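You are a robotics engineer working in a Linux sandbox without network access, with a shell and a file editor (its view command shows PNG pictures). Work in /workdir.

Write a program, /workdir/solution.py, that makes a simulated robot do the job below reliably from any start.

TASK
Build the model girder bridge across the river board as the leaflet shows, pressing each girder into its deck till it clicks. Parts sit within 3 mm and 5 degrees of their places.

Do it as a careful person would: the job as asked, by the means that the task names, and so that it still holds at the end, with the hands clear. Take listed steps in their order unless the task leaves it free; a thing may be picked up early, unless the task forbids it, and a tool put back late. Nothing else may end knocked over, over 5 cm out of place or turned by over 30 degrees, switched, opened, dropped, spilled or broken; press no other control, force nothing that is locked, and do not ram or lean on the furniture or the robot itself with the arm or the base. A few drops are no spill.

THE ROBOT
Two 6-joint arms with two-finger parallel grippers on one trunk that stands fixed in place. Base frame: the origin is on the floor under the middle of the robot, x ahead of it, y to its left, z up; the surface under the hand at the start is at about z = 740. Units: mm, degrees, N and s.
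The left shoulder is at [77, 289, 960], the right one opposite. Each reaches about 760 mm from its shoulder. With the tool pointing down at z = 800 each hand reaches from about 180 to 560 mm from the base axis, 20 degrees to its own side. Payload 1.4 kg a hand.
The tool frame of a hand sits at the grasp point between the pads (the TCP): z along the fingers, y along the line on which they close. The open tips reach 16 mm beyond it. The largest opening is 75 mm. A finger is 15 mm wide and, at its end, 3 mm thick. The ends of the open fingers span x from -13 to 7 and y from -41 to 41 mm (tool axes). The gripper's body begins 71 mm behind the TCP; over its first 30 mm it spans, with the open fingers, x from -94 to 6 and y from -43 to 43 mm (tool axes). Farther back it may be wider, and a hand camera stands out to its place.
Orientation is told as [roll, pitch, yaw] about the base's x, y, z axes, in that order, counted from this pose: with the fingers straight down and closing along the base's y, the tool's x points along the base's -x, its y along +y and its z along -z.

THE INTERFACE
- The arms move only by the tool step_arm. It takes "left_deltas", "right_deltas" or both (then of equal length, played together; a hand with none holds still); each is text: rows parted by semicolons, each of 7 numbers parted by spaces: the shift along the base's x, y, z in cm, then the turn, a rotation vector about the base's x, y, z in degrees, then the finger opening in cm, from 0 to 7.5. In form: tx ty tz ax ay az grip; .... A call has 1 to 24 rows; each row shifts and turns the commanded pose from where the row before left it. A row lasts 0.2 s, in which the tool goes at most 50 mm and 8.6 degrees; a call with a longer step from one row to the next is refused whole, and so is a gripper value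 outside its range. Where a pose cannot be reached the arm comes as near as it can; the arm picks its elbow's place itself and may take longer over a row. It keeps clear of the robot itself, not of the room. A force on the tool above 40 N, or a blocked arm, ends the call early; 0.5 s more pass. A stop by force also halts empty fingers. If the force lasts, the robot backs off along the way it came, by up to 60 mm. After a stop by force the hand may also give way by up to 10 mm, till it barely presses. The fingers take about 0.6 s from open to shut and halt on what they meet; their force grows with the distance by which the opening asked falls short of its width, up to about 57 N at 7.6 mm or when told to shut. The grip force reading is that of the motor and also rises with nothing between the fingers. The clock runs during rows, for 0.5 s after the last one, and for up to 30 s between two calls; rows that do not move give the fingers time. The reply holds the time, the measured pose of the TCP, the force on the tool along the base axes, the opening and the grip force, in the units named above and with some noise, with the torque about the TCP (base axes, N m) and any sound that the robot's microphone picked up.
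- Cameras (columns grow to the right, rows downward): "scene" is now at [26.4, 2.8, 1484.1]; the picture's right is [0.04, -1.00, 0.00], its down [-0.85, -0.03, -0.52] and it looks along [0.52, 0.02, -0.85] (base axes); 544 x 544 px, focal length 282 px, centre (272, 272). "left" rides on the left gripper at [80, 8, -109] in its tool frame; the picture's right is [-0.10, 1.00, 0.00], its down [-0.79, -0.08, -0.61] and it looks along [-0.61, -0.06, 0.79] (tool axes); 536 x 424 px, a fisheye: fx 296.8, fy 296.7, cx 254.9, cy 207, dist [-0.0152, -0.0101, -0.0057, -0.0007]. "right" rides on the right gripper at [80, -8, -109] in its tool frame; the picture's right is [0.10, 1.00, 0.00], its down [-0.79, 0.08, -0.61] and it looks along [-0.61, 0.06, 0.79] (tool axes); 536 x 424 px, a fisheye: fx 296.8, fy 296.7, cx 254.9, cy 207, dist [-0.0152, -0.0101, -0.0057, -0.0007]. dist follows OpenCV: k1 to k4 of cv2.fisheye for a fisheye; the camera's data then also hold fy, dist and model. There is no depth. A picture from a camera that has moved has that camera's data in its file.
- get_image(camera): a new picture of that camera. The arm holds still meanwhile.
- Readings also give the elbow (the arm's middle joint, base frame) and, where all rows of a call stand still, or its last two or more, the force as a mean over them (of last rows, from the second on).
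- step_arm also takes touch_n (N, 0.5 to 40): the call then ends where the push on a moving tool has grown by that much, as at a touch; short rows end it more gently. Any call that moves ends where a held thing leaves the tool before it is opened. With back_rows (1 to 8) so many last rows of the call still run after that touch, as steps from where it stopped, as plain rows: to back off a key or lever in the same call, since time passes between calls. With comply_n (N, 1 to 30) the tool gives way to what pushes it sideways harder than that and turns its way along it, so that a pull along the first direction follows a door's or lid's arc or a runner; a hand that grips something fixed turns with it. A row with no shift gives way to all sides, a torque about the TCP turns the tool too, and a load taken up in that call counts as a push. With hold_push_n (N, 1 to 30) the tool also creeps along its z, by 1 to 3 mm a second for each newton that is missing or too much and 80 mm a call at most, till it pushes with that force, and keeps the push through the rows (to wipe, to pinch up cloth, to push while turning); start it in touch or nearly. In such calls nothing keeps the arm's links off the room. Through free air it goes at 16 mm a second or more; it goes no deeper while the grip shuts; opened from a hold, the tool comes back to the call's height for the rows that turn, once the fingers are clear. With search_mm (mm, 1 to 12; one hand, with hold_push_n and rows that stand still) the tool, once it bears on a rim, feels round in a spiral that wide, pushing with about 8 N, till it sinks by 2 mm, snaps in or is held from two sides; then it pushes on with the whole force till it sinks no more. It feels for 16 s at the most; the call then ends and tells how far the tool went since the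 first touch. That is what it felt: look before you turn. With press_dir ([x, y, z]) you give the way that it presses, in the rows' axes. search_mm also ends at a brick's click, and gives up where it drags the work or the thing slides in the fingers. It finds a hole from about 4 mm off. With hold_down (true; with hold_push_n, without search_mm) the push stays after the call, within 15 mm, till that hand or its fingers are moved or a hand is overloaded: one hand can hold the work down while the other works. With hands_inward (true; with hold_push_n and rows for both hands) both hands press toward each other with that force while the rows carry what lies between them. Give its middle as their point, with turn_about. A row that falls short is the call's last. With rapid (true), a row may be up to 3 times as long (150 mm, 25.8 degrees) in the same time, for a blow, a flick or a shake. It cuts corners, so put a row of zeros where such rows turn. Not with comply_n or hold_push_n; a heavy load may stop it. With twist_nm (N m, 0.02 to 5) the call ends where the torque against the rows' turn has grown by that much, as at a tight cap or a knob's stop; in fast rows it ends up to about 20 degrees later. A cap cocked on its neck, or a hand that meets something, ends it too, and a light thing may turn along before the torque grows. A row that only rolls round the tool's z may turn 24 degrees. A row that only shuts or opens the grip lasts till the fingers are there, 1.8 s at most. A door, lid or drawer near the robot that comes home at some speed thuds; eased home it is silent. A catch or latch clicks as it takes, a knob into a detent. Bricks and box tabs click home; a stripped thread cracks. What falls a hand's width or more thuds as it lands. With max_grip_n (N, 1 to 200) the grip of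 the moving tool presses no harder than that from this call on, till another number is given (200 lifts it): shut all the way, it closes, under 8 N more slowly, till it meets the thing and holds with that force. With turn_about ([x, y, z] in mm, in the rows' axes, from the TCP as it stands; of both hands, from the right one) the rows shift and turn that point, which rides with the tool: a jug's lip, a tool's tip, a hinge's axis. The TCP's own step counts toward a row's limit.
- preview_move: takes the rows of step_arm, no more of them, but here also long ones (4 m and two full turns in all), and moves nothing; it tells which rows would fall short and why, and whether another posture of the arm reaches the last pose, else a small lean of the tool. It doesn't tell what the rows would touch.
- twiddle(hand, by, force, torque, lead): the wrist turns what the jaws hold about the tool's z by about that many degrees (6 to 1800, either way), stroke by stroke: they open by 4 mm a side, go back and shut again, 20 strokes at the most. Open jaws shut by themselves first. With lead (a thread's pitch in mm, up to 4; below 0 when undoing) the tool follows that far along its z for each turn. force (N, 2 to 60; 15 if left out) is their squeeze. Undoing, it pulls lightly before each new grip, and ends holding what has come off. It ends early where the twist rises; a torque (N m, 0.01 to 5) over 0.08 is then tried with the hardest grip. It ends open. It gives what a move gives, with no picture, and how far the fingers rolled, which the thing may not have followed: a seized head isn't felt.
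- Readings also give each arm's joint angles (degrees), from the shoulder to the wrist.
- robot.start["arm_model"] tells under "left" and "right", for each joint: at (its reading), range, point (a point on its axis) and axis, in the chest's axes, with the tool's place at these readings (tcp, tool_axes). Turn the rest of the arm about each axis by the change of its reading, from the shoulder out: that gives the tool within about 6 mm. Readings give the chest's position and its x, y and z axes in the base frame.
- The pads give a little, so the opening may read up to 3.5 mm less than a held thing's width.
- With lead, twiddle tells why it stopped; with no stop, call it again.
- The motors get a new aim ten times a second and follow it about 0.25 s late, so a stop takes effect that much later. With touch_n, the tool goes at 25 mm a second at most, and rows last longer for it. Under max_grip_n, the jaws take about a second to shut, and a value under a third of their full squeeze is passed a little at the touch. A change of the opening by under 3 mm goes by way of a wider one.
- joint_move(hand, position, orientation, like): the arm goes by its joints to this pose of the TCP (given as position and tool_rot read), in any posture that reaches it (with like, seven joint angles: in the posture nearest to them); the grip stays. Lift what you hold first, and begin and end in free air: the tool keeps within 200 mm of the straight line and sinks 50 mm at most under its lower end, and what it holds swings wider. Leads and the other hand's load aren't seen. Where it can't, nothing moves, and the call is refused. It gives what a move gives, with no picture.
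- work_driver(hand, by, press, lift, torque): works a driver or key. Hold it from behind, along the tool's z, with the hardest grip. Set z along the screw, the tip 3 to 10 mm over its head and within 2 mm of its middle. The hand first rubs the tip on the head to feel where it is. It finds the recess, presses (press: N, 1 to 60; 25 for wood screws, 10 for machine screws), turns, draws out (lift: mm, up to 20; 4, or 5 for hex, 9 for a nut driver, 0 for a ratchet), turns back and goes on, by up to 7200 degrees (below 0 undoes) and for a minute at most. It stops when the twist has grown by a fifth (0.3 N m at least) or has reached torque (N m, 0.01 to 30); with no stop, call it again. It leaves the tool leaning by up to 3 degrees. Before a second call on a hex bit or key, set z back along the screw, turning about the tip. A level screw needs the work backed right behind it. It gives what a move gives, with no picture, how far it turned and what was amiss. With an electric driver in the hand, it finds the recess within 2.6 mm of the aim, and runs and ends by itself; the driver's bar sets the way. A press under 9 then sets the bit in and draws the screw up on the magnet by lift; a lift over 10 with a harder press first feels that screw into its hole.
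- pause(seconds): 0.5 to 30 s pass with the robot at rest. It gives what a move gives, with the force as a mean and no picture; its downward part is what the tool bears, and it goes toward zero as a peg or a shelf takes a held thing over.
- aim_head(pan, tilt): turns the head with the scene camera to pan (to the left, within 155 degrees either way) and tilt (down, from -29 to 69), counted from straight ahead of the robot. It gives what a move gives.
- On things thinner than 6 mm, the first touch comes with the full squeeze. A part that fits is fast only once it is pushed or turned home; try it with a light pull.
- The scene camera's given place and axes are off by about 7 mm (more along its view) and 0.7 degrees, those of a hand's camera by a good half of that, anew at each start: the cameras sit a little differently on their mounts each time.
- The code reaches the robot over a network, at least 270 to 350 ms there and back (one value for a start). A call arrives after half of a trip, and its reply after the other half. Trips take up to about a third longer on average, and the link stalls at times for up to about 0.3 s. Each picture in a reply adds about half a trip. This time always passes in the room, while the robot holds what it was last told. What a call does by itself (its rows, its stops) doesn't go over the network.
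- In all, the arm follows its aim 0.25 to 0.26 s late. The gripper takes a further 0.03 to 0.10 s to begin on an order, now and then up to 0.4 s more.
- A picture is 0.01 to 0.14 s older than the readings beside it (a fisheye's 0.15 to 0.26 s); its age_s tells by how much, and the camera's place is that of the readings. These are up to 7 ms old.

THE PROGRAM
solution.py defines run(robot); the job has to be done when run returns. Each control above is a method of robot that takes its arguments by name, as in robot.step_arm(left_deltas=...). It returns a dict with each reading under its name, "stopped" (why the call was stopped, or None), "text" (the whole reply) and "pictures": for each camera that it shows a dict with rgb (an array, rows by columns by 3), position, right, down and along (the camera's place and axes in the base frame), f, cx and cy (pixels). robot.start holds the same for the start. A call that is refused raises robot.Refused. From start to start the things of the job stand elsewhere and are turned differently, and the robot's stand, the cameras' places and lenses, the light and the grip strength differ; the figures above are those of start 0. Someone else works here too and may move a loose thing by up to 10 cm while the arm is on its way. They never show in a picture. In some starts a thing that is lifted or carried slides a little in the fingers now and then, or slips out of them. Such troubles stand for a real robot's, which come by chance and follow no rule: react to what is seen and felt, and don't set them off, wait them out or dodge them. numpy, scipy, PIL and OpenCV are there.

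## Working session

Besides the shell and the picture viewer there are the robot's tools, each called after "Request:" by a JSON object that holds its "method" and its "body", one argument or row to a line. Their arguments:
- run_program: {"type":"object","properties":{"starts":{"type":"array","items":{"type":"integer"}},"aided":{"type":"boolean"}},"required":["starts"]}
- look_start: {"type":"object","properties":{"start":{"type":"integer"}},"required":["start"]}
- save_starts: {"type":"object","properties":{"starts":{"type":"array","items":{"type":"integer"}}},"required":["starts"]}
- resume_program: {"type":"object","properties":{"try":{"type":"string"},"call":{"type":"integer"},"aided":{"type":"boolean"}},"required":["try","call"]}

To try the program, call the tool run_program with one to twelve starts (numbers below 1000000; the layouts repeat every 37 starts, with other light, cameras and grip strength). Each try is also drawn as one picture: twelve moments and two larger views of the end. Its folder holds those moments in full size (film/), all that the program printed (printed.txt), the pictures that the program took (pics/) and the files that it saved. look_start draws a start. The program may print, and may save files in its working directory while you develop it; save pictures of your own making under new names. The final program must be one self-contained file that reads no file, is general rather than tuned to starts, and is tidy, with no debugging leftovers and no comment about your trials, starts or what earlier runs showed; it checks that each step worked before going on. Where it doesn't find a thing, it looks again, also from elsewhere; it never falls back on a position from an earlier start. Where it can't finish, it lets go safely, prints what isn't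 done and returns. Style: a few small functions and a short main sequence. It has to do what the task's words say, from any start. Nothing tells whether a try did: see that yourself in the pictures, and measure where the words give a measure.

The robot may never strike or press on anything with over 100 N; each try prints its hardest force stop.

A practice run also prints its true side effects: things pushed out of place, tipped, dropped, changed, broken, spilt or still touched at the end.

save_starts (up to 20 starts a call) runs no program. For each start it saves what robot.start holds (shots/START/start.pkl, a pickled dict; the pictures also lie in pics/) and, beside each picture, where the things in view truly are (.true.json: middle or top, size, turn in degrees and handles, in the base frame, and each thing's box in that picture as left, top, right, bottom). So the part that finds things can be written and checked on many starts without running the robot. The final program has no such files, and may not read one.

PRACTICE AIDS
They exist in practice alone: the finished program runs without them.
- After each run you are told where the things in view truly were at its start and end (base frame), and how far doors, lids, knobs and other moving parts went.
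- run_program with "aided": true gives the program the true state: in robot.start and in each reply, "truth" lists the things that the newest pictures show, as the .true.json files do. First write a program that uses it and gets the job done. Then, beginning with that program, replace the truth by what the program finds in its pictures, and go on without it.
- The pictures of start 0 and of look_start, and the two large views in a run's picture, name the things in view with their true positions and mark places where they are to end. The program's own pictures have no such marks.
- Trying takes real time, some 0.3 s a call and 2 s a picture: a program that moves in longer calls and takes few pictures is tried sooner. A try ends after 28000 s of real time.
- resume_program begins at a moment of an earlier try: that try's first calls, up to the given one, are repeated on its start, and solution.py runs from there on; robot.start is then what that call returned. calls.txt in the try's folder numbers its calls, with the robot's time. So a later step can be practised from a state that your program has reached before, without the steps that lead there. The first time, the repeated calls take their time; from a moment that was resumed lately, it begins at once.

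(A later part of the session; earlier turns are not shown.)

Request:
{"method": "run_program", "body": {
  "starts": [4,22,1,26],
  "aided": true
}}

```text
start 4: the program ran to its end; ended at 857 s after 332 calls; force stops 0; side effects: none; picture: runs/022_start4/film.png
truly, at the start (base frame, mm): river board middle [452.0, -23.0, 755.0], turned -89.0 degrees; stone abutment middle [409.0, 295.0, 779.0], turned 103.0 degrees; stone abutment middle [573.0, 371.0, 773.0], turned 29.0 degrees; pointed pier footing middle [221.0, 416.0, 759.0], turned -136.0 degrees; stone pier middle [320.0, 427.0, 766.0], turned 11.0 degrees; top bracing middle [197.0, -94.0, 757.0], turned -91.0 degrees; top bracing middle [198.0, 56.0, 757.0], turned -91.0 degrees; bridge deck middle [282.0, -127.0, 760.0], turned -91.0 degrees; bridge deck middle [284.0, 89.0, 760.0], turned -91.0 degrees; lattice girder middle [301.0, -378.0, 787.0], turned -92.0 degrees; lattice girder middle [351.0, -380.0, 787.0], turned -92.0 degrees; lattice girder middle [400.0, -382.0, 787.0], turned -92.0 degrees; lattice girder middle [450.0, -384.0, 787.0], turned -92.0 degrees; masonry board middle [345.0, 320.0, 743.0], turned -90.0 degrees; girder board middle [376.0, -381.0, 750.0], turned -92.0 degrees; deck board middle [240.0, -19.0, 746.0], turned -91.0 degrees
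truly, at the end (base frame, mm): river board middle [452.0, -23.0, 755.0], turned -89.0 degrees; stone abutment middle [457.0, -205.0, 793.0], turned -89.0 degrees; stone abutment middle [449.0, 159.0, 793.0], turned 91.0 degrees; pointed pier footing middle [453.0, -23.0, 774.0], turned -89.0 degrees; stone pier middle [453.0, -23.0, 802.0], turned -88.0 degrees; top bracing middle [197.0, -94.0, 757.0], turned -91.0 degrees; top bracing middle [198.0, 56.0, 757.0], turned -91.0 degrees; bridge deck middle [452.0, 69.0, 823.0], turned -89.0 degrees; bridge deck middle [456.0, -115.0, 823.0], turned -89.0 degrees; lattice girder middle [479.0, -115.0, 859.0], turned 91.0 degrees; lattice girder middle [388.0, -325.0, 779.0], turned -98.0 degrees; lattice girder middle [414.0, -356.0, 787.0], turned -99.0 degrees; lattice girder middle [457.0, -362.0, 787.0], turned -99.0 degrees; deck board middle [240.0, -19.0, 746.0], turned -91.0 degrees; bridge leaflet middle [688.0, -94.0, 873.0], turned -94.0 degrees; masonry board middle [345.0, 320.0, 743.0], turned -90.0 degrees
ENDED Abort('the rack was not found')
calls 332 t 856.6 cpu 255

start 22: the program ran to its end; ended at 1168 s after 474 calls; force stops 0; side effects: none; picture: runs/022_start22/film.png
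truly, at the start (base frame, mm): river board middle [530.0, 75.0, 755.0], turned -89.0 degrees; stone abutment middle [517.0, 373.0, 779.0], turned -90.0 degrees; stone abutment middle [337.0, 451.0, 779.0], turned 8.0 degrees; pointed pier footing middle [414.0, 391.0, 760.0], turned -177.0 degrees; stone pier middle [377.0, 568.0, 762.0], turned -150.0 degrees; top bracing middle [290.0, 1.0, 757.0], turned -89.0 degrees; top bracing middle [288.0, 151.0, 757.0], turned -89.0 degrees; bridge deck middle [381.0, -55.0, 760.0], turned -101.0 degrees; bridge deck middle [373.0, 186.0, 760.0], turned -89.0 degrees; lattice girder middle [386.0, -293.0, 787.0], turned -89.0 degrees; lattice girder middle [436.0, -292.0, 787.0], turned -89.0 degrees; lattice girder middle [486.0, -291.0, 787.0], turned -89.0 degrees; lattice girder middle [536.0, -290.0, 787.0], turned -89.0 degrees; deck board middle [332.0, 77.0, 746.0], turned -89.0 degrees; girder board middle [461.0, -291.0, 750.0], turned -89.0 degrees; masonry board middle [445.0, 420.0, 743.0], turned -90.0 degrees
truly, at the end (base frame, mm): river board middle [530.0, 75.0, 755.0], turned -89.0 degrees; stone abutment middle [527.0, 257.0, 793.0], turned 91.0 degrees; stone abutment middle [535.0, -107.0, 793.0], turned -89.0 degrees; pointed pier footing middle [530.0, 75.0, 774.0], turned 91.0 degrees; stone pier middle [531.0, 74.0, 802.0], turned 91.0 degrees; top bracing middle [529.0, 165.0, 896.0], turned 91.0 degrees; top bracing middle [533.0, -18.0, 896.0], turned -88.0 degrees; bridge deck middle [529.0, 166.0, 823.0], turned -89.0 degrees; bridge deck middle [533.0, -18.0, 823.0], turned -89.0 degrees; lattice girder middle [556.0, -17.0, 859.0], turned -88.0 degrees; lattice girder middle [552.0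, 167.0, 859.0], turned -88.0 degrees; lattice girder middle [510.0, -19.0, 859.0], turned -89.0 degrees; lattice girder middle [505.0, 165.0, 859.0], turned -88.0 degrees; masonry board middle [445.0, 420.0, 743.0], turned -90.0 degrees; girder board middle [461.0, -291.0, 750.0], turned -89.0 degrees; deck board middle [332.0, 77.0, 746.0], turned -89.0 degrees
calls 474 t 1168.3 cpu 271

start 1: the program ran to its end; ended at 106 s after 61 calls; force stops 1, the hardest at 41 N; side effects: bridge base is still touched; picture: runs/022_start1/film.png
truly, at the start (base frame, mm): river board middle [635.0, 35.0, 755.0], turned -84.0 degrees; stone abutment middle [429.0, 312.0, 779.0], turned -105.0 degrees; stone abutment middle [374.0, 420.0, 773.0], turned -131.0 degrees; pointed pier footing middle [505.0, 470.0, 759.0], turned 158.0 degrees; stone pier middle [355.0, 322.0, 762.0], turned 2.0 degrees; top bracing middle [392.0, -45.0, 757.0], turned -90.0 degrees; top bracing middle [392.0, 105.0, 757.0], turned -90.0 degrees; bridge deck middle [478.0, -78.0, 760.0], turned -90.0 degrees; bridge deck middle [478.0, 138.0, 760.0], turned -90.0 degrees; lattice girder middle [490.0, -319.0, 787.0], turned -98.0 degrees; lattice girder middle [540.0, -326.0, 787.0], turned -98.0 degrees; lattice girder middle [589.0, -332.0, 787.0], turned -98.0 degrees; lattice girder middle [639.0, -339.0, 787.0], turned -98.0 degrees; deck board middle [435.0, 30.0, 746.0], turned -90.0 degrees; masonry board middle [545.0, 370.0, 743.0], turned -90.0 degrees; girder board middle [564.0, -329.0, 750.0], turned -98.0 degrees
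truly, at the end (base frame, mm): river board middle [548.0, 33.0, 755.0], turned -87.0 degrees; stone abutment middle [374.0, 420.0, 773.0], turned -131.0 degrees; pointed pier footing middle [505.0, 470.0, 759.0], turned 158.0 degrees; top bracing middle [357.0, -51.0, 757.0], turned -87.0 degrees; top bracing middle [349.0, 100.0, 757.0], turned -87.0 degrees; bridge deck middle [444.0, -79.0, 760.0], turned -87.0 degrees; bridge deck middle [433.0, 137.0, 760.0], turned -88.0 degrees; lattice girder middle [490.0, -319.0, 787.0], turned -98.0 degrees; lattice girder middle [540.0, -326.0, 787.0], turned -98.0 degrees; lattice girder middle [589.0, -332.0, 787.0], turned -98.0 degrees; lattice girder middle [639.0, -339.0, 787.0], turned -98.0 degrees; deck board middle [393.0, 26.0, 746.0], turned -87.0 degrees; masonry board middle [545.0, 370.0, 743.0], turned -90.0 degrees; bridge leaflet middle [874.0, 18.0, 873.0], turned -93.0 degrees; girder board middle [564.0, -329.0, 750.0], turned -98.0 degrees
ENDED Trouble('the left arm was stopped in row 2 (left hand): the force on the tool passed its limit at 41 N (the readings are from after the stop); the com
calls 61 t 105.3 cpu 22

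start 26: the program ran to its end; ended at 1146 s after 513 calls; force stops 6, the hardest at 48 N; side effects: bridge girder3 is still touched; bridge girder4 is still touched; picture: runs/022_start26/film.png
truly, at the start (base frame, mm): river board middle [584.0, 139.0, 755.0], turned -89.0 degrees; stone abutment middle [417.0, 476.0, 779.0], turned 167.0 degrees; stone abutment middle [619.0, 514.0, 779.0], turned 78.0 degrees; pointed pier footing middle [492.0, 470.0, 760.0], turned 0.0 degrees; stone pier middle [478.0, 640.0, 762.0], turned -30.0 degrees; top bracing middle [356.0, 47.0, 757.0], turned -85.0 degrees; top bracing middle [343.0, 196.0, 757.0], turned -85.0 degrees; bridge deck middle [445.0, 22.0, 760.0], turned -85.0 degrees; bridge deck middle [425.0, 237.0, 760.0], turned -85.0 degrees; lattice girder middle [449.0, -217.0, 787.0], turned -105.0 degrees; lattice girder middle [498.0, -230.0, 787.0], turned -105.0 degrees; lattice girder middle [546.0, -244.0, 787.0], turned -105.0 degrees; lattice girder middle [594.0, -257.0, 787.0], turned -105.0 degrees; deck board middle [392.0, 126.0, 746.0], turned -85.0 degrees; masonry board middle [512.0, 470.0, 743.0], turned -90.0 degrees; girder board middle [522.0, -237.0, 750.0], turned -105.0 degrees
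truly, at the end (base frame, mm): river board middle [533.0, 140.0, 755.0], turned -87.0 degrees; stone abutment middle [542.0, -42.0, 793.0], turned -87.0 degrees; stone abutment middle [524.0, 321.0, 793.0], turned 93.0 degrees; pointed pier footing middle [533.0, 140.0, 774.0], turned -87.0 degrees; stone pier middle [533.0, 140.0, 802.0], turned -88.0 degrees; top bracing middle [337.0, 48.0, 757.0], turned -87.0 degrees; top bracing middle [329.0, 199.0, 757.0], turned -87.0 degrees; bridge deck middle [528.0, 232.0, 823.0], turned -87.0 degrees; bridge deck middle [538.0, 47.0, 823.0], turned -87.0 degrees; lattice girder middle [562.0, 48.0, 859.0], turned -87.0 degrees; lattice girder middle [552.0, 233.0, 859.0], turned 93.0 degrees; lattice girder middle [515.0, 46.0, 858.0], turned -88.0 degrees; lattice girder middle [510.0, 225.0, 885.0], turned -90.0 degrees; deck board middle [374.0, 126.0, 746.0], turned -87.0 degrees; bridge leaflet middle [795.0, 230.0, 873.0], turned -84.0 degrees; masonry board middle [512.0, 470.0, 743.0], turned -90.0 degrees
ENDED Abort('too many troubles')
calls 513 t 1145.4 cpu 310
```

```bash
cd /workdir; grep -v '  move\|swing\|^  #' runs/022_start22/log.txt | cut -c1-170 | head -130
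```

```text
== install abutment [0 -182.6 20] call 54 t 162.2 cpu 47
  take abutment 1 173 5.5 [22 0 42] [0 -1 0] [-0.6 0 -0.8]
  route seat
   hover [0 0] [-1 1.8 14.4 0.4 0.3 0]
   down 0 [-1 0.3 0.3 -0.1 0.3 0.1] [-7.1 8.9 1.6]
   left [-0.9 0.5 0 0.1 0.1 0.1]
== install abutment [0 182.6 20] call 78 t 213.5 cpu 58
  take abutment 1 109 11.6 [0 0 42] [0 -1 0] [0 0 -1]
  route rest
   hover [0 0] [0 0.7 2 0.1 -0.1 -0.1]
   down 0 [1.2 -1.4 1.1 0 -0.4 -0.4] [-4.5 2.1 4.8]
   left [2.1 -3 0.9 -0.1 -0.7 -0.7]
Trying again: the abutment does not sit right.
   TRUTH [([512.0, 165.0, 793.0], 151.0, 0), ([535.0, -107.0, 793.0], -89.0, 0)]
   TRUTH [([512.0, 165.0, 793.0], 151.0, 0), ([535.0, -107.0, 793.0], -89.0, 0)]
== install footing [0 0 20] call 110 t 281.6 cpu 73
  take footing 1 105 2.5 [0 0 15] [0 -1 0] [-0.3 0 -0.9]
  route seat
   hover [0 0] [0.7 -0.1 11.3 0 0 -0.1]
   down 0 [-0.3 -0.1 -0.1 -0.2 -0.1 -0.1] [-2.4 1.2 4.3]
   left [-0.2 0.4 -0.1 0.2 0.2 -0.3]
== install abutment [0 182.6 20] call 134 t 338.4 cpu 89
  take abutment 1 102 0.3 [0 0 42] [0 1 0] [0.5 0 -0.9]
  route seat
   hover [0 0] [-0.4 -0.3 11.3 0 0.2 -0.3]
   down 0 [0.7 0.3 0.2 0 -0.2 0] [-2.6 0.6 8.5]
   left [0.7 0.2 -0.1 -0.1 -0.2 0]
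== install pier [0 0 40] call 159 t 389.4 cpu 101
  take pier 1 105 0.4 [0 0 25] [0 -1 0] [-0.3 0 -0.9]
  route seat
   hover [0 0] [0.3 0 11.8 -0.3 0 -0.1]
   down 0 [0.1 0.3 -0.4 0.1 0.4 -0.2] [3.6 -2.6 7.5]
   left [0.5 0.3 -0.2 0.1 0.2 -0.1]
== install deck [0 -92 76] call 185 t 449.8 cpu 118
  take deck 0 86 3.7 [0 -15 12.5] [-1 0 0] [0 0.5 -0.9]
  route seat
   hover [0 0] [0.6 0.5 12.1 0.2 -0.5 0.2]
   down 0 [0.9 2.4 9.8 0 0.2 0] [-7 -4.4 9.2]
   hover [-0.6 -1.4] [0.3 -0.9 12.5 0.1 -0.3 0.1]
   down 0 [0.4 -0.3 -0.1 0.1 -0.6 0.3] [5.3 1.2 4.7]
   left [0.5 0 -0.1 -0.3 -0.3 -0.3]
== install deck [0 92 76] call 221 t 527.5 cpu 135
  take deck 1 89 1.4 [0 -15 12.5] [1 0 0] [0 -0.3 -0.9]
   STOP 233 stopped in row 4 (left hand): the held thing left the tool; the commanded pose is now the measured one
   TEXT 233 ['stopped in row 4 (left hand): the held thing left the tool; the commanded pose is now the measured one']
Trying again: the left arm was stopped in row 4 (left hand): the held thing left the tool; the commanded pose is now the measured one.
   TRUTH [([381.0, -55.0, 760.0], -101.0, 0), ([533.0, -16.0, 823.0], -88.0, 0)]
   TRUTH [([381.0, -55.0, 760.0], -101.0, 0), ([533.0, -16.0, 823.0], -88.0, 0)]
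== install deck [0 92 76] call 243 t 583.3 cpu 143
  take deck 1 89 1.4 [0 -15 12.5] [1 0 0] [0 -0.3 -0.9]
  route seat
   hover [0 0] [0.3 -1.2 11.1 -0.4 -0.2 -0.2]
   down 0 [-0.5 0.4 0.5 0.1 -0.2 0.2] [5.1 -1.1 9.3]
   left [-0.4 0 0.8 0.2 -0.3 0.2]
== install girder [23.5 0 2] call 272 t 652.3 cpu 158
  take girder 0 117 3.1 [0 -24 67] [1 0 0] [0 0.6 -0.8]
  route seat
   hover [0 0] [0.5 1 9.8 0.1 -0.1 0.1]
   down 0 [-1 -0.5 7.1 -0.3 0.2 -0.2] [2.6 0.5 1.1]
   press 3 [-1.1 -1.1 1.6 -0.4 0.1 -0.2] [0.2 1.3 2.8]
   TEXT 298 ['heard: snap']
   press 7 [-1 -1.3 -0.7 -0.7 0.1 -0.1] [-4.6 -0.3 2.3]
   left [-0.2 -0.4 1.2 -0.3 -0.3 -0.4]
== install girder [23.5 0 2] call 302 t 729.7 cpu 177
  take girder 1 169 18.2 [0 0 67] [1 0 0] [0 -0.9 -0.5]
  route seat
   hover [0 0] [-1.2 -0.4 8.1 -0.2 0.2 0.1]
   down 0 [0.3 0.9 8.1 0.2 0.1 -0.1] [-4.1 -0.5 2.3]
   hover [-0.2 -0.6] [-1.8 1.2 13.9 2.5 4.9 -0.1]
   TEXT 335 ['heard: snap']
   down 1 [0 0 0 0 0 0] [5.8 2.2 1.9]
   left [-0.2 -0.8 0.9 -0.1 -0.1 -0.1]
== install girder [-23.5 0 2] call 339 t 821.6 cpu 201
  take girder 0 174 2.0 [0 0 67] [-1 0 0] [0 0.5 -0.9]
  route seat
   hover [0 0] [-1.2 0.1 8.9 -0.1 0.1 0.2]
   down 0 [-0.6 -0.6 4.1 -0.1 -0.1 -0.1] [6.5 3.6 0.2]
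   press 3 [-0.3 -0.6 1.2 -0.2 0 -0.2] [1.9 1.7 2.5]
   TEXT 364 ['heard: snap']
   press 7 [-0.5 -1.1 -0.5 -0.2 0 -0.1] [5.5 3.4 5.3]
   left [-0.7 -0.3 0.9 -0.1 0.3 -0.4]
== install girder [-23.5 0 2] call 368 t 898.4 cpu 222
  take girder 0 464 20.0 [0 -62 47] [-1 0 0] [0 0.3 -0.9]
  route meeting
  take girder 1 243 2.4 [0 24 67] [1 0 0] [0 -0.8 -0.6]
  route seat
   hover [0 0] [0.6 -0.5 10.5 -0.1 -0.1 0]
   down 0 [-0.3 0.9 5.2 0.3 0.2 0.2] [-4.7 -1.5 -1.2]
   TEXT 409 ['heard: snap']
   press 3 [-0.5 1.2 0.7 0.2 0.1 0.3] [0.4 -0.7 3.3]
   left [-0.7 0.6 0.7 0 0.2 0.7]
== install bracing [0 0 75] call 413 t 1005.9 cpu 241
  take bracing 1 186 7.4 [0 25 11] [-1 0 0] [0 -0.5 -0.9]
  route seat
   hover [0 0] [0.3 -0.4 10.8 -0.3 -0.1 0]
   down 0 [-0.4 -1.3 1.8 -0.9 -0.1 0] [-4 2 3.6]
   left [-0.6 -0.8 1 -0.1 0.1 0]
== install bracing [0 0 75] call 442 t 1078.7 cpu 257
  take bracing 1 185 6.4 [0 25 11] [1 0 0] [0 0.3 -0.9]
  route seat
   hover [0 0] [0.6 -0.1 8.2 -0.3 -0.3 0.2]
   down 0 [-0.2 0.5 1 0.3 0.5 -0.1] [5.8 0.1 5.2]
   left [-0.2 0.3 0.9 0.2 0.1 -0.2]
right [16.6 2.7 -3.3 -0.1 -0.8 0.1] [0.2 0.4 0.3 2.1 1.8 -0.1 0 0 0 0 0 0 0 0.3 0 0.3 0 -0.1] [1.3 -7.4 -2.5 0.2 -0.4 -0.3]
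left [2.5 4.4 -2.1 0.1 -1 0.2] [0.4 0.4 0.4 0.5 1.5 -0.7 0 0 0 0 0 0 0 0.5 0 0.5 -0.2 0.1] [2.5 -1.3 -5.6 0 0 -0.1]
```

```bash
cd /workdir; tail -n +22 runs/022_start1/log.txt | cut -c1-220 | head -60
```

```text
  #22 river board ok 0.79/453 0.79/453 0.79/454 0.79/453 0.31/-134 0.32/-113 0.79/452 0.79/452 0.79/453 d[0.8 -0.2 1.7 -0.1 -0.2 0] err[8.7 -4.9 0.8 -0.6]
  move left 23 calls 1 miss [0.2 0.3 0 0 0.3 -0.6]
  #24 river board ok 0.76/511 0.76/511 0.76/512 d[1.2 2 0.9 0 -0.1 0.3] err[8.7 -4.9 0.8 -0.5]
  move left 25 calls 1 miss [-0.2 -0.9 -1.1 0 0.1 -0.7]
  #26 river board ok 0.70/389 0.70/391 0.70/390 d[0.6 0.2 1.2 0 -0.1 0] err[8.7 -4.9 0.8 -0.6]
  move left 27 calls 1 miss [-0.8 0 0.9 0 0 0.1]
  #30 river board ok 0.68/352 0.68/352 0.68/351 d[0.6 -0.9 1.8 0 -0.2 -0.4] err[6.9 -7.2 0.8 -0.7]
   shifted [640.9 27.8 740.1] 5.337836294201559 [-0.3 -0.4 0 2.7 0.4 -0.5] [11 -4.3 -0.2] 5.6
  #32 river board ok 0.68/358 0.69/367 0.69/366 d[-0.2 -0.4 0 0 0 -0.4] err[6.5 -7.3 0.8 -0.9]
   shifted [630.5 28.7 740.1] 5.098512811715886 [-0.2 -0.5 0.2 3.1 0.2 -0.5] [2.7 1.5 0.7] 5.6
  #34 river board ok 0.67/352 0.68/358 0.68/357 d[0.2 -0.1 0.9 0 0 -0.3] err[6.5 -7.4 0.8 -0.1]
   shifted [620.5 29.6 740.1] 4.945499246255098 [-0.3 -0.6 0.1 3.6 -0.2 -0.3] [11.9 -3 -0.1] 5.6
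  #36 river board ok 0.65/336 0.66/341 0.66/342 d[-0.3 -0.8 0.1 0 0 -0.7] err[5.9 -6.5 0.8 -0.4]
   shifted [607.9 30.5 740.1] 4.603132044734173 [-0.3 -0.5 0.1 3.2 -0.4 -0.3] [10.8 -3.9 0] 5.6
  #38 river board ok 0.64/318 0.65/330 0.65/329 d[-0.1 -0.6 0.3 -0.1 0 -0.8] err[5.7 -6.6 0.8 0.2]
   shifted [596.7 30.4 740.1] 4.207026210089836 [-0.3 -0.6 0.4 2.9 -0.7 -0.4] [10.4 -3.1 -0.6] 5.6
  #40 river board ok 0.66/345 0.68/356 0.68/356 d[0.1 -0.3 -0.1 -0.1 0.1 -0.9] err[4.9 -5.7 0.8 0.8]
   shifted [585.9 30.3 740.1] 3.7572050018233587 [-0.5 -0.6 0.2 3.2 -0.9 -0.5] [10.6 -2 0.2] 5.6
  #42 river board ok 0.70/377 0.70/380 0.70/380 d[0.4 0.2 0.1 -0.1 0 -0.3] err[5.4 -5.6 0.8 0.6]
   shifted [574.4 29.4 740.1] 3.5703725765077676 [-0.4 -0.6 0.2 3.3 -1.5 -0.6] [10.9 -2.5 -0.7] 5.6
  #44 river board ok 0.69/367 0.69/371 0.69/371 d[0.2 0 0.2 -0.1 0 -0.2] err[5.3 -4.9 0.8 0.5]
   shifted [562.3 29.1 740.1] 3.4509346352055656 [-0.4 -0.4 0 3.3 -1.4 -0.7] [9.9 -2 -0.1] 5.6
  #46 river board ok 0.67/359 0.68/364 0.68/365 d[0 0.2 -0.3 0 0 -0.3] err[4.5 -4.2 0.8 0.3]
   shifted [553.5 28.8 740.1] 3.294230901611969 [-0.4 -0.4 0.1 3 -1.3 -0.8] [10.7 -1.7 -0.3] 5.6
  #48 river board ok 0.69/373 0.68/371 0.68/372 d[-0.4 0.3 -0.7 0 0.1 0.2] err[5.6 -3.5 0.8 0.4]
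   shifted [553.6 29.5 740.1] 3.410790099392045 [-0.1 0.3 -0.6 1.5 -1.2 -0.2] [0.9 1.2 1.4] 5.6
  #50 river board ok 0.68/363 0.68/367 0.68/366 d[0 0.3 -0.8 0 0 0.2] err[7.2 -2.2 0.8 0.5]
   shifted [555.1 30.8 740.1] 3.4858110170035053 [0.1 0.5 0 -1.2 -1.1 -0.3] [-1.1 -0.2 9.1] 5.6
  #52 river board ok 0.68/363 0.68/365 0.68/365 d[-0.4 -0.2 -0.7 -0.1 0 0.2] err[8.3 -0.9 0.8 0.6]
   shifted [556.3 32.1 740.1] 3.56871754004102 [0.1 0.8 -0.1 -2.8 -0.9 -0.8] [-7.5 2.3 12.5] 5.6
  #54 river board ok 0.68/365 0.68/369 0.68/368 d[-0.1 0.1 -0.4 0 0 0.1] err[8.5 -0.9 0.8 0.7]
   shifted [556.5 32.1 740.1] 3.671289832589257 [0.2 1.1 -0.2 -4.5 -0.8 -1.3] [-9.2 3.2 17.8] 5.6
  #56 river board ok 0.68/361 0.68/363 0.68/363 d[0 0.1 -0.5 0 0 0] err[9 -0.8 0.8 0.6]
   shifted [557 32.2 740.1] 3.6057106158035968 [0.2 1.2 0.2 -6.6 -0.8 -1.8] [-16.7 8.4 20.2] 5.6
  #58 river board ok 0.69/374 0.69/373 0.69/373 d[0 -0.1 -0.6 -0.1 0.1 0.1] err[9.6 -0.5 0.8 0.7]
   shifted [557.6 32.5 740.1] 3.682054575316412 [0.3 1.4 0.1 -8 -1 -2.2] [-15.7 3.8 24.8] 5.6
  #60 river board ok 0.69/372 0.69/374 0.69/375 d[-0.1 -0.2 -0.4 -0.1 0 0.1] err[9.8 -0.7 0.8 0.7]
   shifted [557.8 32.3 740.1] 3.7277260453782413 [0.3 1.6 0 -9.3 -1.2 -2.7] [-18.9 5.2 29] 5.6
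   STOP 61 stopped in row 2 (left hand): the force on the tool passed its limit at 41 N (the readings are from after the stop); the commanded pose is now the measured one
   TEXT 61 ['stops so far: 1, the hardest at 41 N', 'stopped in row 2 (left hand): the force on the tool passed its limit at 41 N (the readings are from after the stop); the commanded pose is now the measured one']
Traceback (most recent call last):
  File "solution.py", line 1515, in run
    try: (globals().get('trial') or _run)(robot)
         ~~~~~~~~~~~~~~~~~~~~~~~~~~~~~~~~^^^^^^^
  File "solution.py", line 1414, in run
    draw_near(site, river, 535)
    ~~~~~~~~~^^^^^^^^^^^^^^^^^^
  File "solution.py", line 1402, in draw_near
    shift(site, board, goal - 8, goal)
    ~~~~~^^^^^^^^^^^^^^^^^^^^^^^^^^^^^
  File "solution.py", line 1390, in shift
    arm.reach(pose((before[0, 3] - start[0, 3] + np.clip(left, -12, 12), 0, 0)) @ start)
    ~~~~~~~~~^^^^^^^^^^^^^^^^^^^^^^^^^^^^^^^^^^^^^^^^^^^^^^^^^^^^^^^^^^^^^^^^^^^^^^^^^^^
  File "solution.py", line 718, in reach
    self.go(self.joints_for(tool) + self.rest - self.joints, pace=20)
    ~~~~~~~^^^^^^^^^^^^^^^^^^^^^^^^^^^^^^^^^^^^^^^^^^^^^^^^^^^^^^^^^^
  File "solution.py", line 714, in go
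    self.play(self.way(goal, int(21 * max(stride(a, b, pace) for a, b in zip(tools, tools[1:]))) + 1, arch))
    ~~~~~~~~~^^^^^^^^^^^^^^^^^^^^^^^^^^^^^^^^^^^^^^^^^^^^^^^^^^^^^^^^^^^^^^^^^^^^^^^^^^^^^^^^^^^^^^^^^^^^^^^
  File "solution.py", line 704, in play
```

View /workdir/runs/022_start22/film.png

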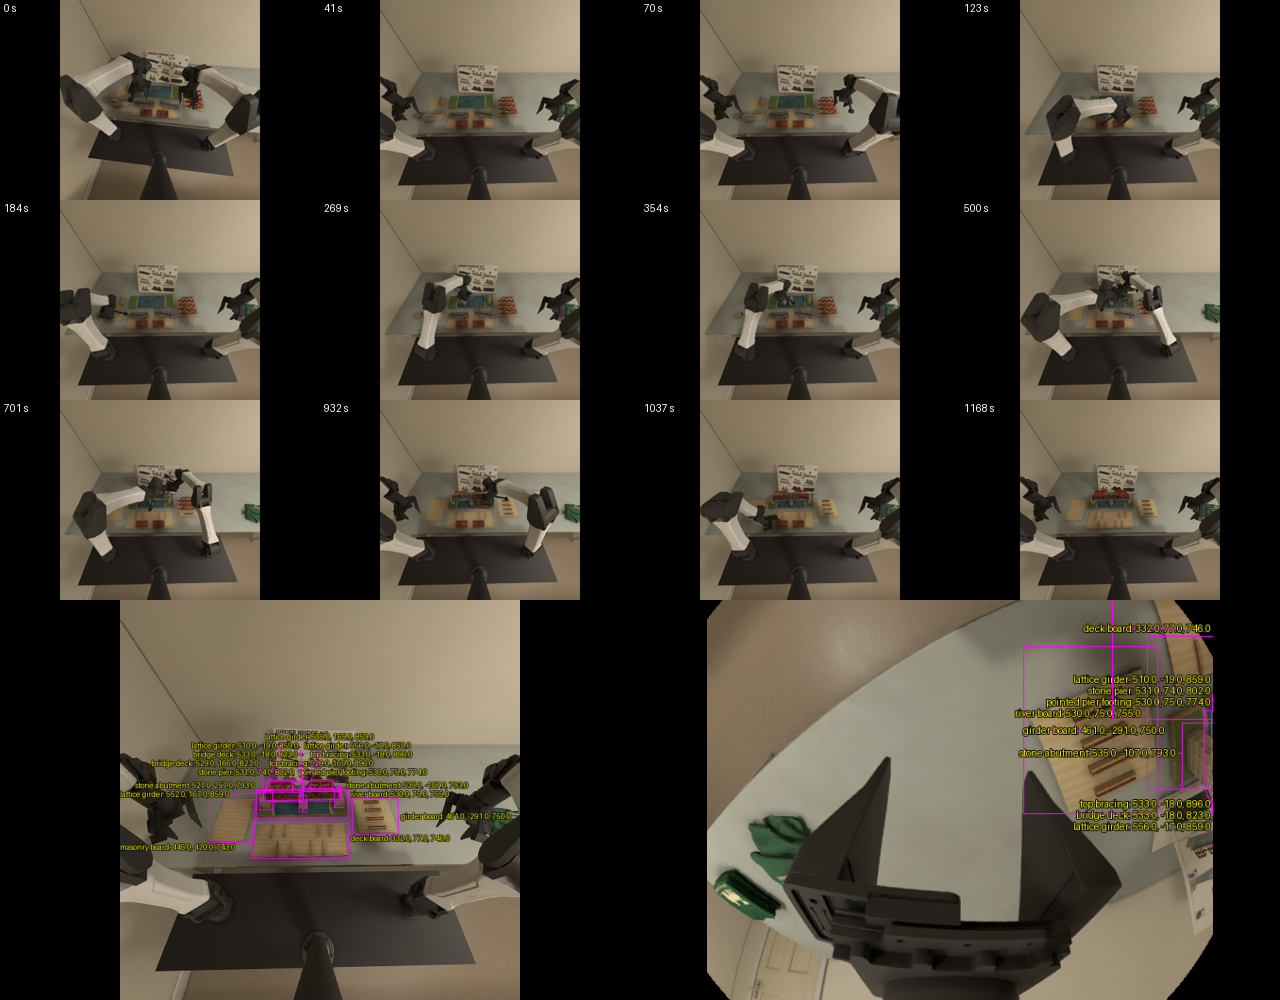

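```bash
cd /workdir; grep -v '  move\|swing\|^  #' runs/022_start4/log.txt | cut -c1-170 | head -75
```

```text
== install abutment [0 -182.6 20] call 56 t 170.0 cpu 52
  take abutment 1 104 10.1 [0 0 42] [0 1 0] [0.3 0 -0.9]
  route rest
   hover [0 0] [-0.4 -0.2 1.1 -0.2 0.1 0]
   down 0 [0.2 0 0.6 -0.1 0.1 -0.1] [1.3 0.2 7.9]
   left [-0.1 0.5 1 0.4 0.2 -0.3]
  take abutment 0 103 0.0 [0 0 42] [0 -1 0] [-0.5 0 -0.9]
  route seat
   hover [0 0] [-1.8 -0.4 11.7 -0.3 0 -0.2]
   down 0 [-0.7 0.2 0.2 -0.2 0.2 -0.2] [-7.1 -1.2 9.2]
   left [-0.6 0.4 0.2 0.2 0.6 0]
== install abutment [0 182.6 20] call 107 t 277.3 cpu 74
  take abutment 1 104 0.0 [0 0 42] [0 1 0] [0.3 0 -0.9]
  route seat
   hover [0 0] [-0.6 0.4 11.7 0.1 -0.1 0]
   down 0 [0.3 -0.5 0 0 -0.3 0] [-2 0.9 7.6]
   left [0 -0.5 0 0.1 -0.3 0]
== install footing [0 0 20] call 133 t 331.1 cpu 85
  take footing 1 106 3.1 [0 0 15] [0 1 0] [0.2 0 -1]
  route seat
   hover [0 0] [0.1 -0.4 12.2 -0.2 0.1 0]
   down 0 [0 0.4 0.1 -0.2 0 0.2] [3 -3.6 7]
   left [0 0.2 0.2 0 -0.4 -0.1]
== install pier [0 0 40] call 157 t 385.1 cpu 102
  take pier 1 104 0.3 [0 0 25] [0 1 0] [0.3 0 -0.9]
  route seat
   hover [0 0] [0.5 0.8 6.7 0.1 -0.4 0.1]
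   down 0 [0.1 -0.7 -0.5 -0.3 -0.2 -0.1] [3.7 -3.7 4.1]
   left [0.6 -0.5 0.6 0 -2.1 0.2]
== install deck [0 -92 76] call 182 t 441.6 cpu 119
  take deck 0 154 0.8 [0 15 12.5] [-1 0 0] [0 0.3 -0.9]
  route seat
   hover [0 0] [0.2 0.4 10.8 0.1 0 -0.1]
   down 0 [0.1 0.6 0.4 0 -0.1 -0.2] [-3.7 -1.4 7.7]
   left [-0.1 0.4 0.4 -0.2 0 -0.4]
== install deck [0 92 76] call 213 t 510.9 cpu 132
  take deck 1 155 0.7 [0 15 12.5] [1 0 0] [0 -0.3 -0.9]
  route seat
   hover [0 0] [-0.9 1.2 9.2 0.1 0.2 -0.1]
   down 0 [-0.1 -0.3 0.7 0 0.1 -0.1] [-5 2.6 6.8]
   left [-0.2 -0.7 0.7 0.2 -0.3 0]
== install girder [23.5 0 2] call 244 t 577.8 cpu 147
  take girder 0 191 0.5 [0 0 67] [1 0 0] [0 0.8 -0.6]
  route seat
   hover [0 0] [-0.3 0 10.4 0.1 0 0]
   down 0 [0.1 -1 5.8 -0.3 -0.2 -0.1] [-3.5 0.2 0.5]
   TEXT 271 ['heard: snap']
   press 3 [-0.2 -0.7 0.6 -0.3 0 -0.1] [-0.9 0.9 1.1]
   left [-0.1 -0.5 1 -0.2 -0.4 0]
== install girder [23.5 0 2] call 275 t 660.0 cpu 166
  take girder 0 172 1.6 [0 0 67] [-1 0 0] [0 0.6 -0.8]
Trying again: the rack is not where it was.
   TRUTH [([479.0, -115.0, 859.0], 91.0, 0), ([388.0, -325.0, 779.0], -98.0, 59), ([414.0, -356.0, 787.0], -99.0, 12), ([457.0, -362.0, 787.0], -99.0, 0)]
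Traceback (most recent call last):
  File "solution.py", line 1326, in build
    placed[waiting[0]] = install(site, *jobs[waiting[0]])
                         ~~~~~~~^^^^^^^^^^^^^^^^^^^^^^^^^
  File "solution.py", line 1525, in install
    print('== install',name,seat[:3,3],'call',D.calls,'t',D.t,'cpu %.0f'%(_time.process_time()-D.t0)); return _install(site,name,base,seat)
                                                                                                              ~~~~~~~~^^^^^^^^^^^^^^^^^^^^^
  File "solution.py", line 1287, in install
    pick(site, part, pick_costs(part))
    ~~~~^^^^^^^^^^^^^^^^^^^^^^^^^^^^^^
  File "solution.py", line 1152, in pick
    pinch(site, arm, part, grasp)
    ~~~~~^^^^^^^^^^^^^^^^^^^^^^^^
  File "solution.py", line 1126, in pinch
    guide(site, arm, part, grasp)
    ~~~~~^^^^^^^^^^^^^^^^^^^^^^^^
  File "solution.py", line 1118, in guide
    check(site, [arm], *[site.rack] * (part.parent is site.rack), part, wary=True)
    ~~~~~^^^^^^^^^^^^^^^^^^^^^^^^^^^^^^^^^^^^^^^^^^^^^^^^^^^^^^^^^^^^^^^^^^^^^^^^^
  File "solution.py", line 1102, in check
    raise Trouble(f'the {part.name} is not where it was')
<run_path>.Trouble: the rack is not where it was
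```

```bash
cd /workdir; grep -v '  move\|swing\|^  #\|TEXT.*stop\|TRUTH' runs/022_start26/log.txt | cut -c1-150 | head -130
```

```text
  take river board 1 13 3.3 [-22 0 32.5] [0 1 0] [0.3 0 -0.9]
   shifted [585.1 145.2 740.1] 0.1299818034313024 [-0.1 -0.3 0.1 2.3 0.3 -0.5] [9.6 -2.9 -0.1] 6.0
   shifted [578.7 145.8 740] 0.1264765944406907 [-0.2 -0.2 -0.3 4.3 -0.1 -0.5] [10.5 -2 -1.3] 6.0
   shifted [568.3 147.8 740] -0.02197322645617714 [-0.3 -0.2 -0.7 5 -0.3 -0.3] [6.5 0.1 -1.6] 6.0
   shifted [557.2 147.1 740] 0.20417093910789635 [-0.3 -0.6 0.2 4.2 -0.7 -0.3] [9.6 -0.4 -1.5] 6.0
   shifted [543.5 146.8 740] 0.8064276297150058 [-0.3 -0.6 0.2 3.8 -0.9 -0.5] [10.8 -1.3 -1.6] 6.0
   shifted [532.2 146.5 740] 1.0305391207929915 [-0.3 -0.6 0.3 3.7 -1.1 -0.6] [9.5 -2.1 -2.8] 6.0
   shifted [526.8 146.3 740] 1.097976297028469 [-0.3 -0.5 0.2 3.8 -0.9 -0.7] [9.2 -1.4 -2.8] 6.0
   shifted [526.4 147.6 740] 1.2152800731606785 [-0.2 0 -0.3 2.2 -0.6 -0.6] [-3.3 1.8 -1.7] 6.0
   shifted [527.3 148.4 740] 1.3367644202845026 [-0.2 0.1 0 -0.2 -0.3 -0.4] [4.5 -2 1.2] 6.0
   shifted [527.3 147.9 740] 1.2716521572002188 [-0.2 0.2 0.1 -2.3 0 -0.3] [-3.6 1.9 3.5] 6.0
   shifted [528.1 148.2 740] 1.3462071350377325 [-0.2 0.2 0.4 -4.4 0.2 -0.2] [-7.7 3.3 7.6] 6.0
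   shifted [528.5 148.3 740] 1.3887645971389009 [-0.1 0.5 -0.1 -5.3 0.5 -0.5] [-2.9 0.9 8.3] 5.9
   shifted [528.6 148.2 740] 1.4295523906107765 [-0.1 0.6 -0.2 -6.7 0.7 -0.6] [-12.8 4.8 8.1] 6.0
   shifted [529.2 147.9 740] 1.404541355527069 [-0.1 0.2 0.4 -8.7 0.7 -0.8] [-11.7 5 9.7] 6.0
   shifted [529.5 149.4 740] 1.5180601040224997 [-0.2 0.5 0 -9.7 0.9 -1] [-3.8 0.8 12] 6.0
   shifted [529.3 147.7 740] 1.3916274698560578 [-0.1 0.6 -0.2 -10.8 0.9 -1.2] [-14.7 5.6 10.2] 6.0
   shifted [529.6 148.1 740] 1.4334693288992597 [0 0.5 0.1 -12.4 0.9 -1.3] [-7.2 2.5 12.9] 6.0
   shifted [530.3 149.3 740] 1.5413025680811534 [-0.1 0.5 0 -13.6 0.8 -1.5] [-7.8 2 12] 6.0
   shifted [530.2 148.4 740] 1.553221926410858 [-0.1 0.4 0.2 -15 0.7 -1.5] [-17.7 6.2 12] 6.0
   shifted [530.1 148 740] 1.4493462794725935 [0 0.7 -0.5 -15.4 0.6 -1.7] [-14 4.7 14.4] 6.0
   shifted [533.9 147.5 740] 1.447033894618925 [0 0.5 -0.1 -16 0.4 -1.8] [-17.2 6.7 11.5] 6.0
== install abutment [0 -182.6 20] call 106 t 212.9 cpu 67
  take abutment 1 102 11.3 [0 0 42] [0 1 0] [0.5 0 -0.9]
  route rest
   hover [0 0] [0.2 0.3 1.4 0.2 -0.2 -0.1]
   down 0 [1.2 0.2 0.3 0.2 -0.2 -0.2] [-5.4 2 0.5]
   left [1 0.3 0.4 0.2 0 -0.3]
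  take abutment 0 175 1.1 [22 0 42] [0 -1 0] [-0.5 0 -0.9]
  route seat
   hover [0 0] [0 0.8 10 0 0 -0.2]
   down 0 [-0.6 -0.5 0.1 0 0.2 -0.1] [-4 -2.3 5]
   left [-0.4 -0.5 0 0.2 0.2 0.1]
== install abutment [0 182.6 20] call 160 t 320.8 cpu 89
  take abutment 1 30 1.4 [-22 0 42] [0 1 0] [0.5 0 -0.9]
  route seat
   hover [0 0] [-1.3 0.1 9.8 0.2 0.3 0]
   down 0 [0.7 -0.6 0.1 0.2 -0.1 0] [-3.4 -0.2 6.3]
   left [0.5 -0.5 -0.2 0 -0.1 0.2]
== install footing [0 0 20] call 187 t 374.4 cpu 101
  take footing 1 106 2.3 [0 0 15] [0 1 0] [0.2 0 -1]
  route seat
   hover [0 0] [-0.8 0 10.8 0 0 -0.2]
   down 0 [-0.5 -0.4 0.1 0 0.1 -0.2] [-3.3 1.9 3]
   left [-0.7 -0.5 0.2 0 -0.4 -0.3]
== install pier [0 0 40] call 212 t 428.2 cpu 118
  take pier 1 104 0.6 [0 0 25] [0 1 0] [0.3 0 -0.9]
  route seat
   hover [0 0] [-0.6 -0.6 10.6 0 0.1 0]
   down 0 [1 -0.7 -0.3 -0.1 -0.2 0] [-5.4 2.1 1.8]
   left [0.7 -0.6 -0.1 0.2 -0.3 0.1]
== install deck [0 -92 76] call 239 t 483.9 cpu 133
  take deck 1 164 6.5 [0 15 12.5] [-1 0 0] [0 -0.5 -0.9]
  route seat
   hover [0 0] [1.2 0 10.3 -0.1 -0.2 0.1]
   down 0 [0 -0.9 0.3 -0.2 -0.2 -0.1] [-2 0.3 4.2]
   left [0.4 -1 0.1 0.2 -0.2 0.3]
== install deck [0 92 76] call 265 t 540.8 cpu 147
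  take deck 1 89 5.3 [0 -15 12.5] [1 0 0] [0 -0.3 -0.9]
  route seat
   hover [0 0] [0.5 -0.2 11.1 -0.1 -0.3 -0.1]
   down 0 [0.3 -0.2 0.8 0 -0.2 0.1] [4.9 -0.8 4.1]
   left [0.3 -0.5 0.8 0.4 -0.4 0.7]
== install girder [23.5 0 2] call 295 t 609.5 cpu 162
  take girder 0 332 4.8 [0 47 67] [-1 0 0] [0 -0.6 -0.8]
  route seat
   hover [0 0] [-2.2 -0.7 12.9 -0.2 0.6 0.2]
   down 0 [-1.2 0.5 9.2 -0.3 0.2 0] [7 0.8 4.1]
   hover [0.7 -0.3] [-3.1 1.5 15.4 2.6 5.5 -0.2]
   down 1 [1.1 0.5 3.6 0.4 -0.1 -0.2] [-9.1 -1 -0.6]
   TEXT 329 ['heard: snap']
   press 3 [-0.2 -0.8 0.9 0.2 0.3 -0.1] [7.8 1.5 5]
   left [0.4 0.1 1.3 0.1 0.4 -0.1]
== install girder [23.5 0 2] call 333 t 700.8 cpu 186
  take girder 1 407 44.0 [0 26 67.5] [0 0 -1] [-1 0 0]
  route meeting
  take girder 0 370 15.3 [0 -26 67.5] [0 0 1] [1 0 0]
  route seat
   hover [0 0] [0.1 0.7 11.3 0.3 -0.3 0.2]
   down 0 [-0.8 -0.4 2.7 -1 0.6 0] [0 -0.1 1.5]
   TEXT 376 ['heard: snap']
   press 3 [0 1.1 0.1 -0.3 0.1 -0.1] [0.3 0.8 4.7]
   left [0.3 0.4 0.1 -0.2 -0.1 -0.2]
  take rack 0 47 1.7 [-25 0 20] [1 0 0] [0 -0.2 -1]
   shifted [507.5 -233.6 740.3] 164.00829291228328 [0.1 -0.2 0.3 0 0.2 0.2] [8 0 0.1] 15.9
   shifted [495.1 -234.9 740.3] 164.04967845540565 [0.1 -0.1 0 0.2 0.1 0.3] [3.9 0.1 -0.9] 15.9
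   shifted [483.2 -234.4 740.3] 164.11759785064422 [0.1 -0.1 -0.2 0.4 0.2 0.4] [8.1 -0.5 -1.1] 15.9
   shifted [478.2 -234.6 740.3] 164.03078533914675 [0 -0.6 0.5 0 0.3 0.3] [6.3 0 -1.4] 15.9
   shifted [484.8 -235.2 740.3] 163.99377580313904 [0.1 -0.4 0.6 -0.2 0.3 0.3] [-0.6 -0.3 -1.7] 15.9
== install girder [-23.5 0 2] call 404 t 859.0 cpu 217
  take girder 0 245 1.3 [0 24 67] [1 0 0] [0 -0.6 -0.8]
  route seat
   hover [0 0] [0.1 0.6 9.2 0 0 -0.2]
   down 0 [-0.9 0.3 8.7 0.1 0.2 -0.3] [3.9 0.2 3.3]
   hover [0.6 -0.2] [-3.1 2.1 12.1 2.7 5.4 -0.3]
   down 1 [0.8 -0.1 7.4 0.6 0.3 -0.5] [-7.3 -2.3 -1.3]
   press 3 [-0.5 -0.3 1.6 -0.4 -0.1 -0.5] [-6.8 -2.2 0.5]
   TEXT 436 ['heard: snap']
   press 7 [-0.5 -1.3 -0.5 -0.4 -0.1 -0.2] [-6.7 -1.7 2.1]
   left [0.2 0.4 0.7 0.2 -0.2 -0.5]
== install girder [-23.5 0 2] call 440 t 934.0 cpu 240
  take girder 0 313 9.9 [0 47 67] [1 0 0] [0 -0.9 -0.5]
  route seat
   STOP 459 stopped in row 2 (right hand): the force on the tool passed its limit at 47 N (the readings are from after the stop); the commanded pose i
Trying again: the right arm was stopped in row 2 (right hand): the force on the tool passed its limit at 47 N (the readings are from after the stop); 
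== install girder [-23.5 0 2] call 461 t 986.3 cpu 254
  route seat
   STOP 470 stopped in row 2 (right hand): the force on the tool passed its limit at 43 N (the readings are from after the stop); the commanded pose i
Trying again: the right arm was stopped in row 2 (right hand): the force on the tool passed its limit at 43 N (the readings are from after the stop); 
== install girder [-23.5 0 2] call 472 t 1018.8 cpu 264
  route seat
   STOP 481 stopped in row 2 (right hand): the force on the tool passed its limit at 41 N (the readings are from after the stop); the commanded pose i
Trying again: the right arm was stopped in row 2 (right hand): the force on the tool passed its limit at 41 N (the readings are from after the stop); 
== install girder [-23.5 0 2] call 483 t 1050.4 cpu 274
  route seat
   STOP 492 stopped in row 3 (right hand): the force on the tool passed its limit at 44 N (the readings are from after the stop); the commanded pose i
Trying again: the right arm was stopped in row 3 (right hand): the force on the tool passed its limit at 44 N (the readings are from after the stop); 
== install girder [-23.5 0 2] call 494 t 1083.7 cpu 286
  route seat
   STOP 503 stopped in row 2 (right hand): the force on the tool passed its limit at 45 N (the readings are from after the stop); the commanded pose i
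Trying again: the right arm was stopped in row 2 (right hand): the force on the tool passed its limit at 45 N (the readings are from after the stop); 
== install girder [-23.5 0 2] call 505 t 1117.3 cpu 298
  route seat
   STOP 513 stopped in row 3 (right hand): the force on the tool passed its limit at 48 N (the readings are from after the stop); the commanded pose i
Trying again: the right arm was stopped in row 3 (right hand): the force on the tool passed its limit at 48 N (the readings are from after the stop); 
Traceback (most recent call last):
  File "solution.py", line 1326, in build
    placed[waiting[0]] = install(site, *jobs[waiting[0]])
                         ~~~~~~~^^^^^^^^^^^^^^^^^^^^^^^^^
  File "solution.py", line 1525, in install
```

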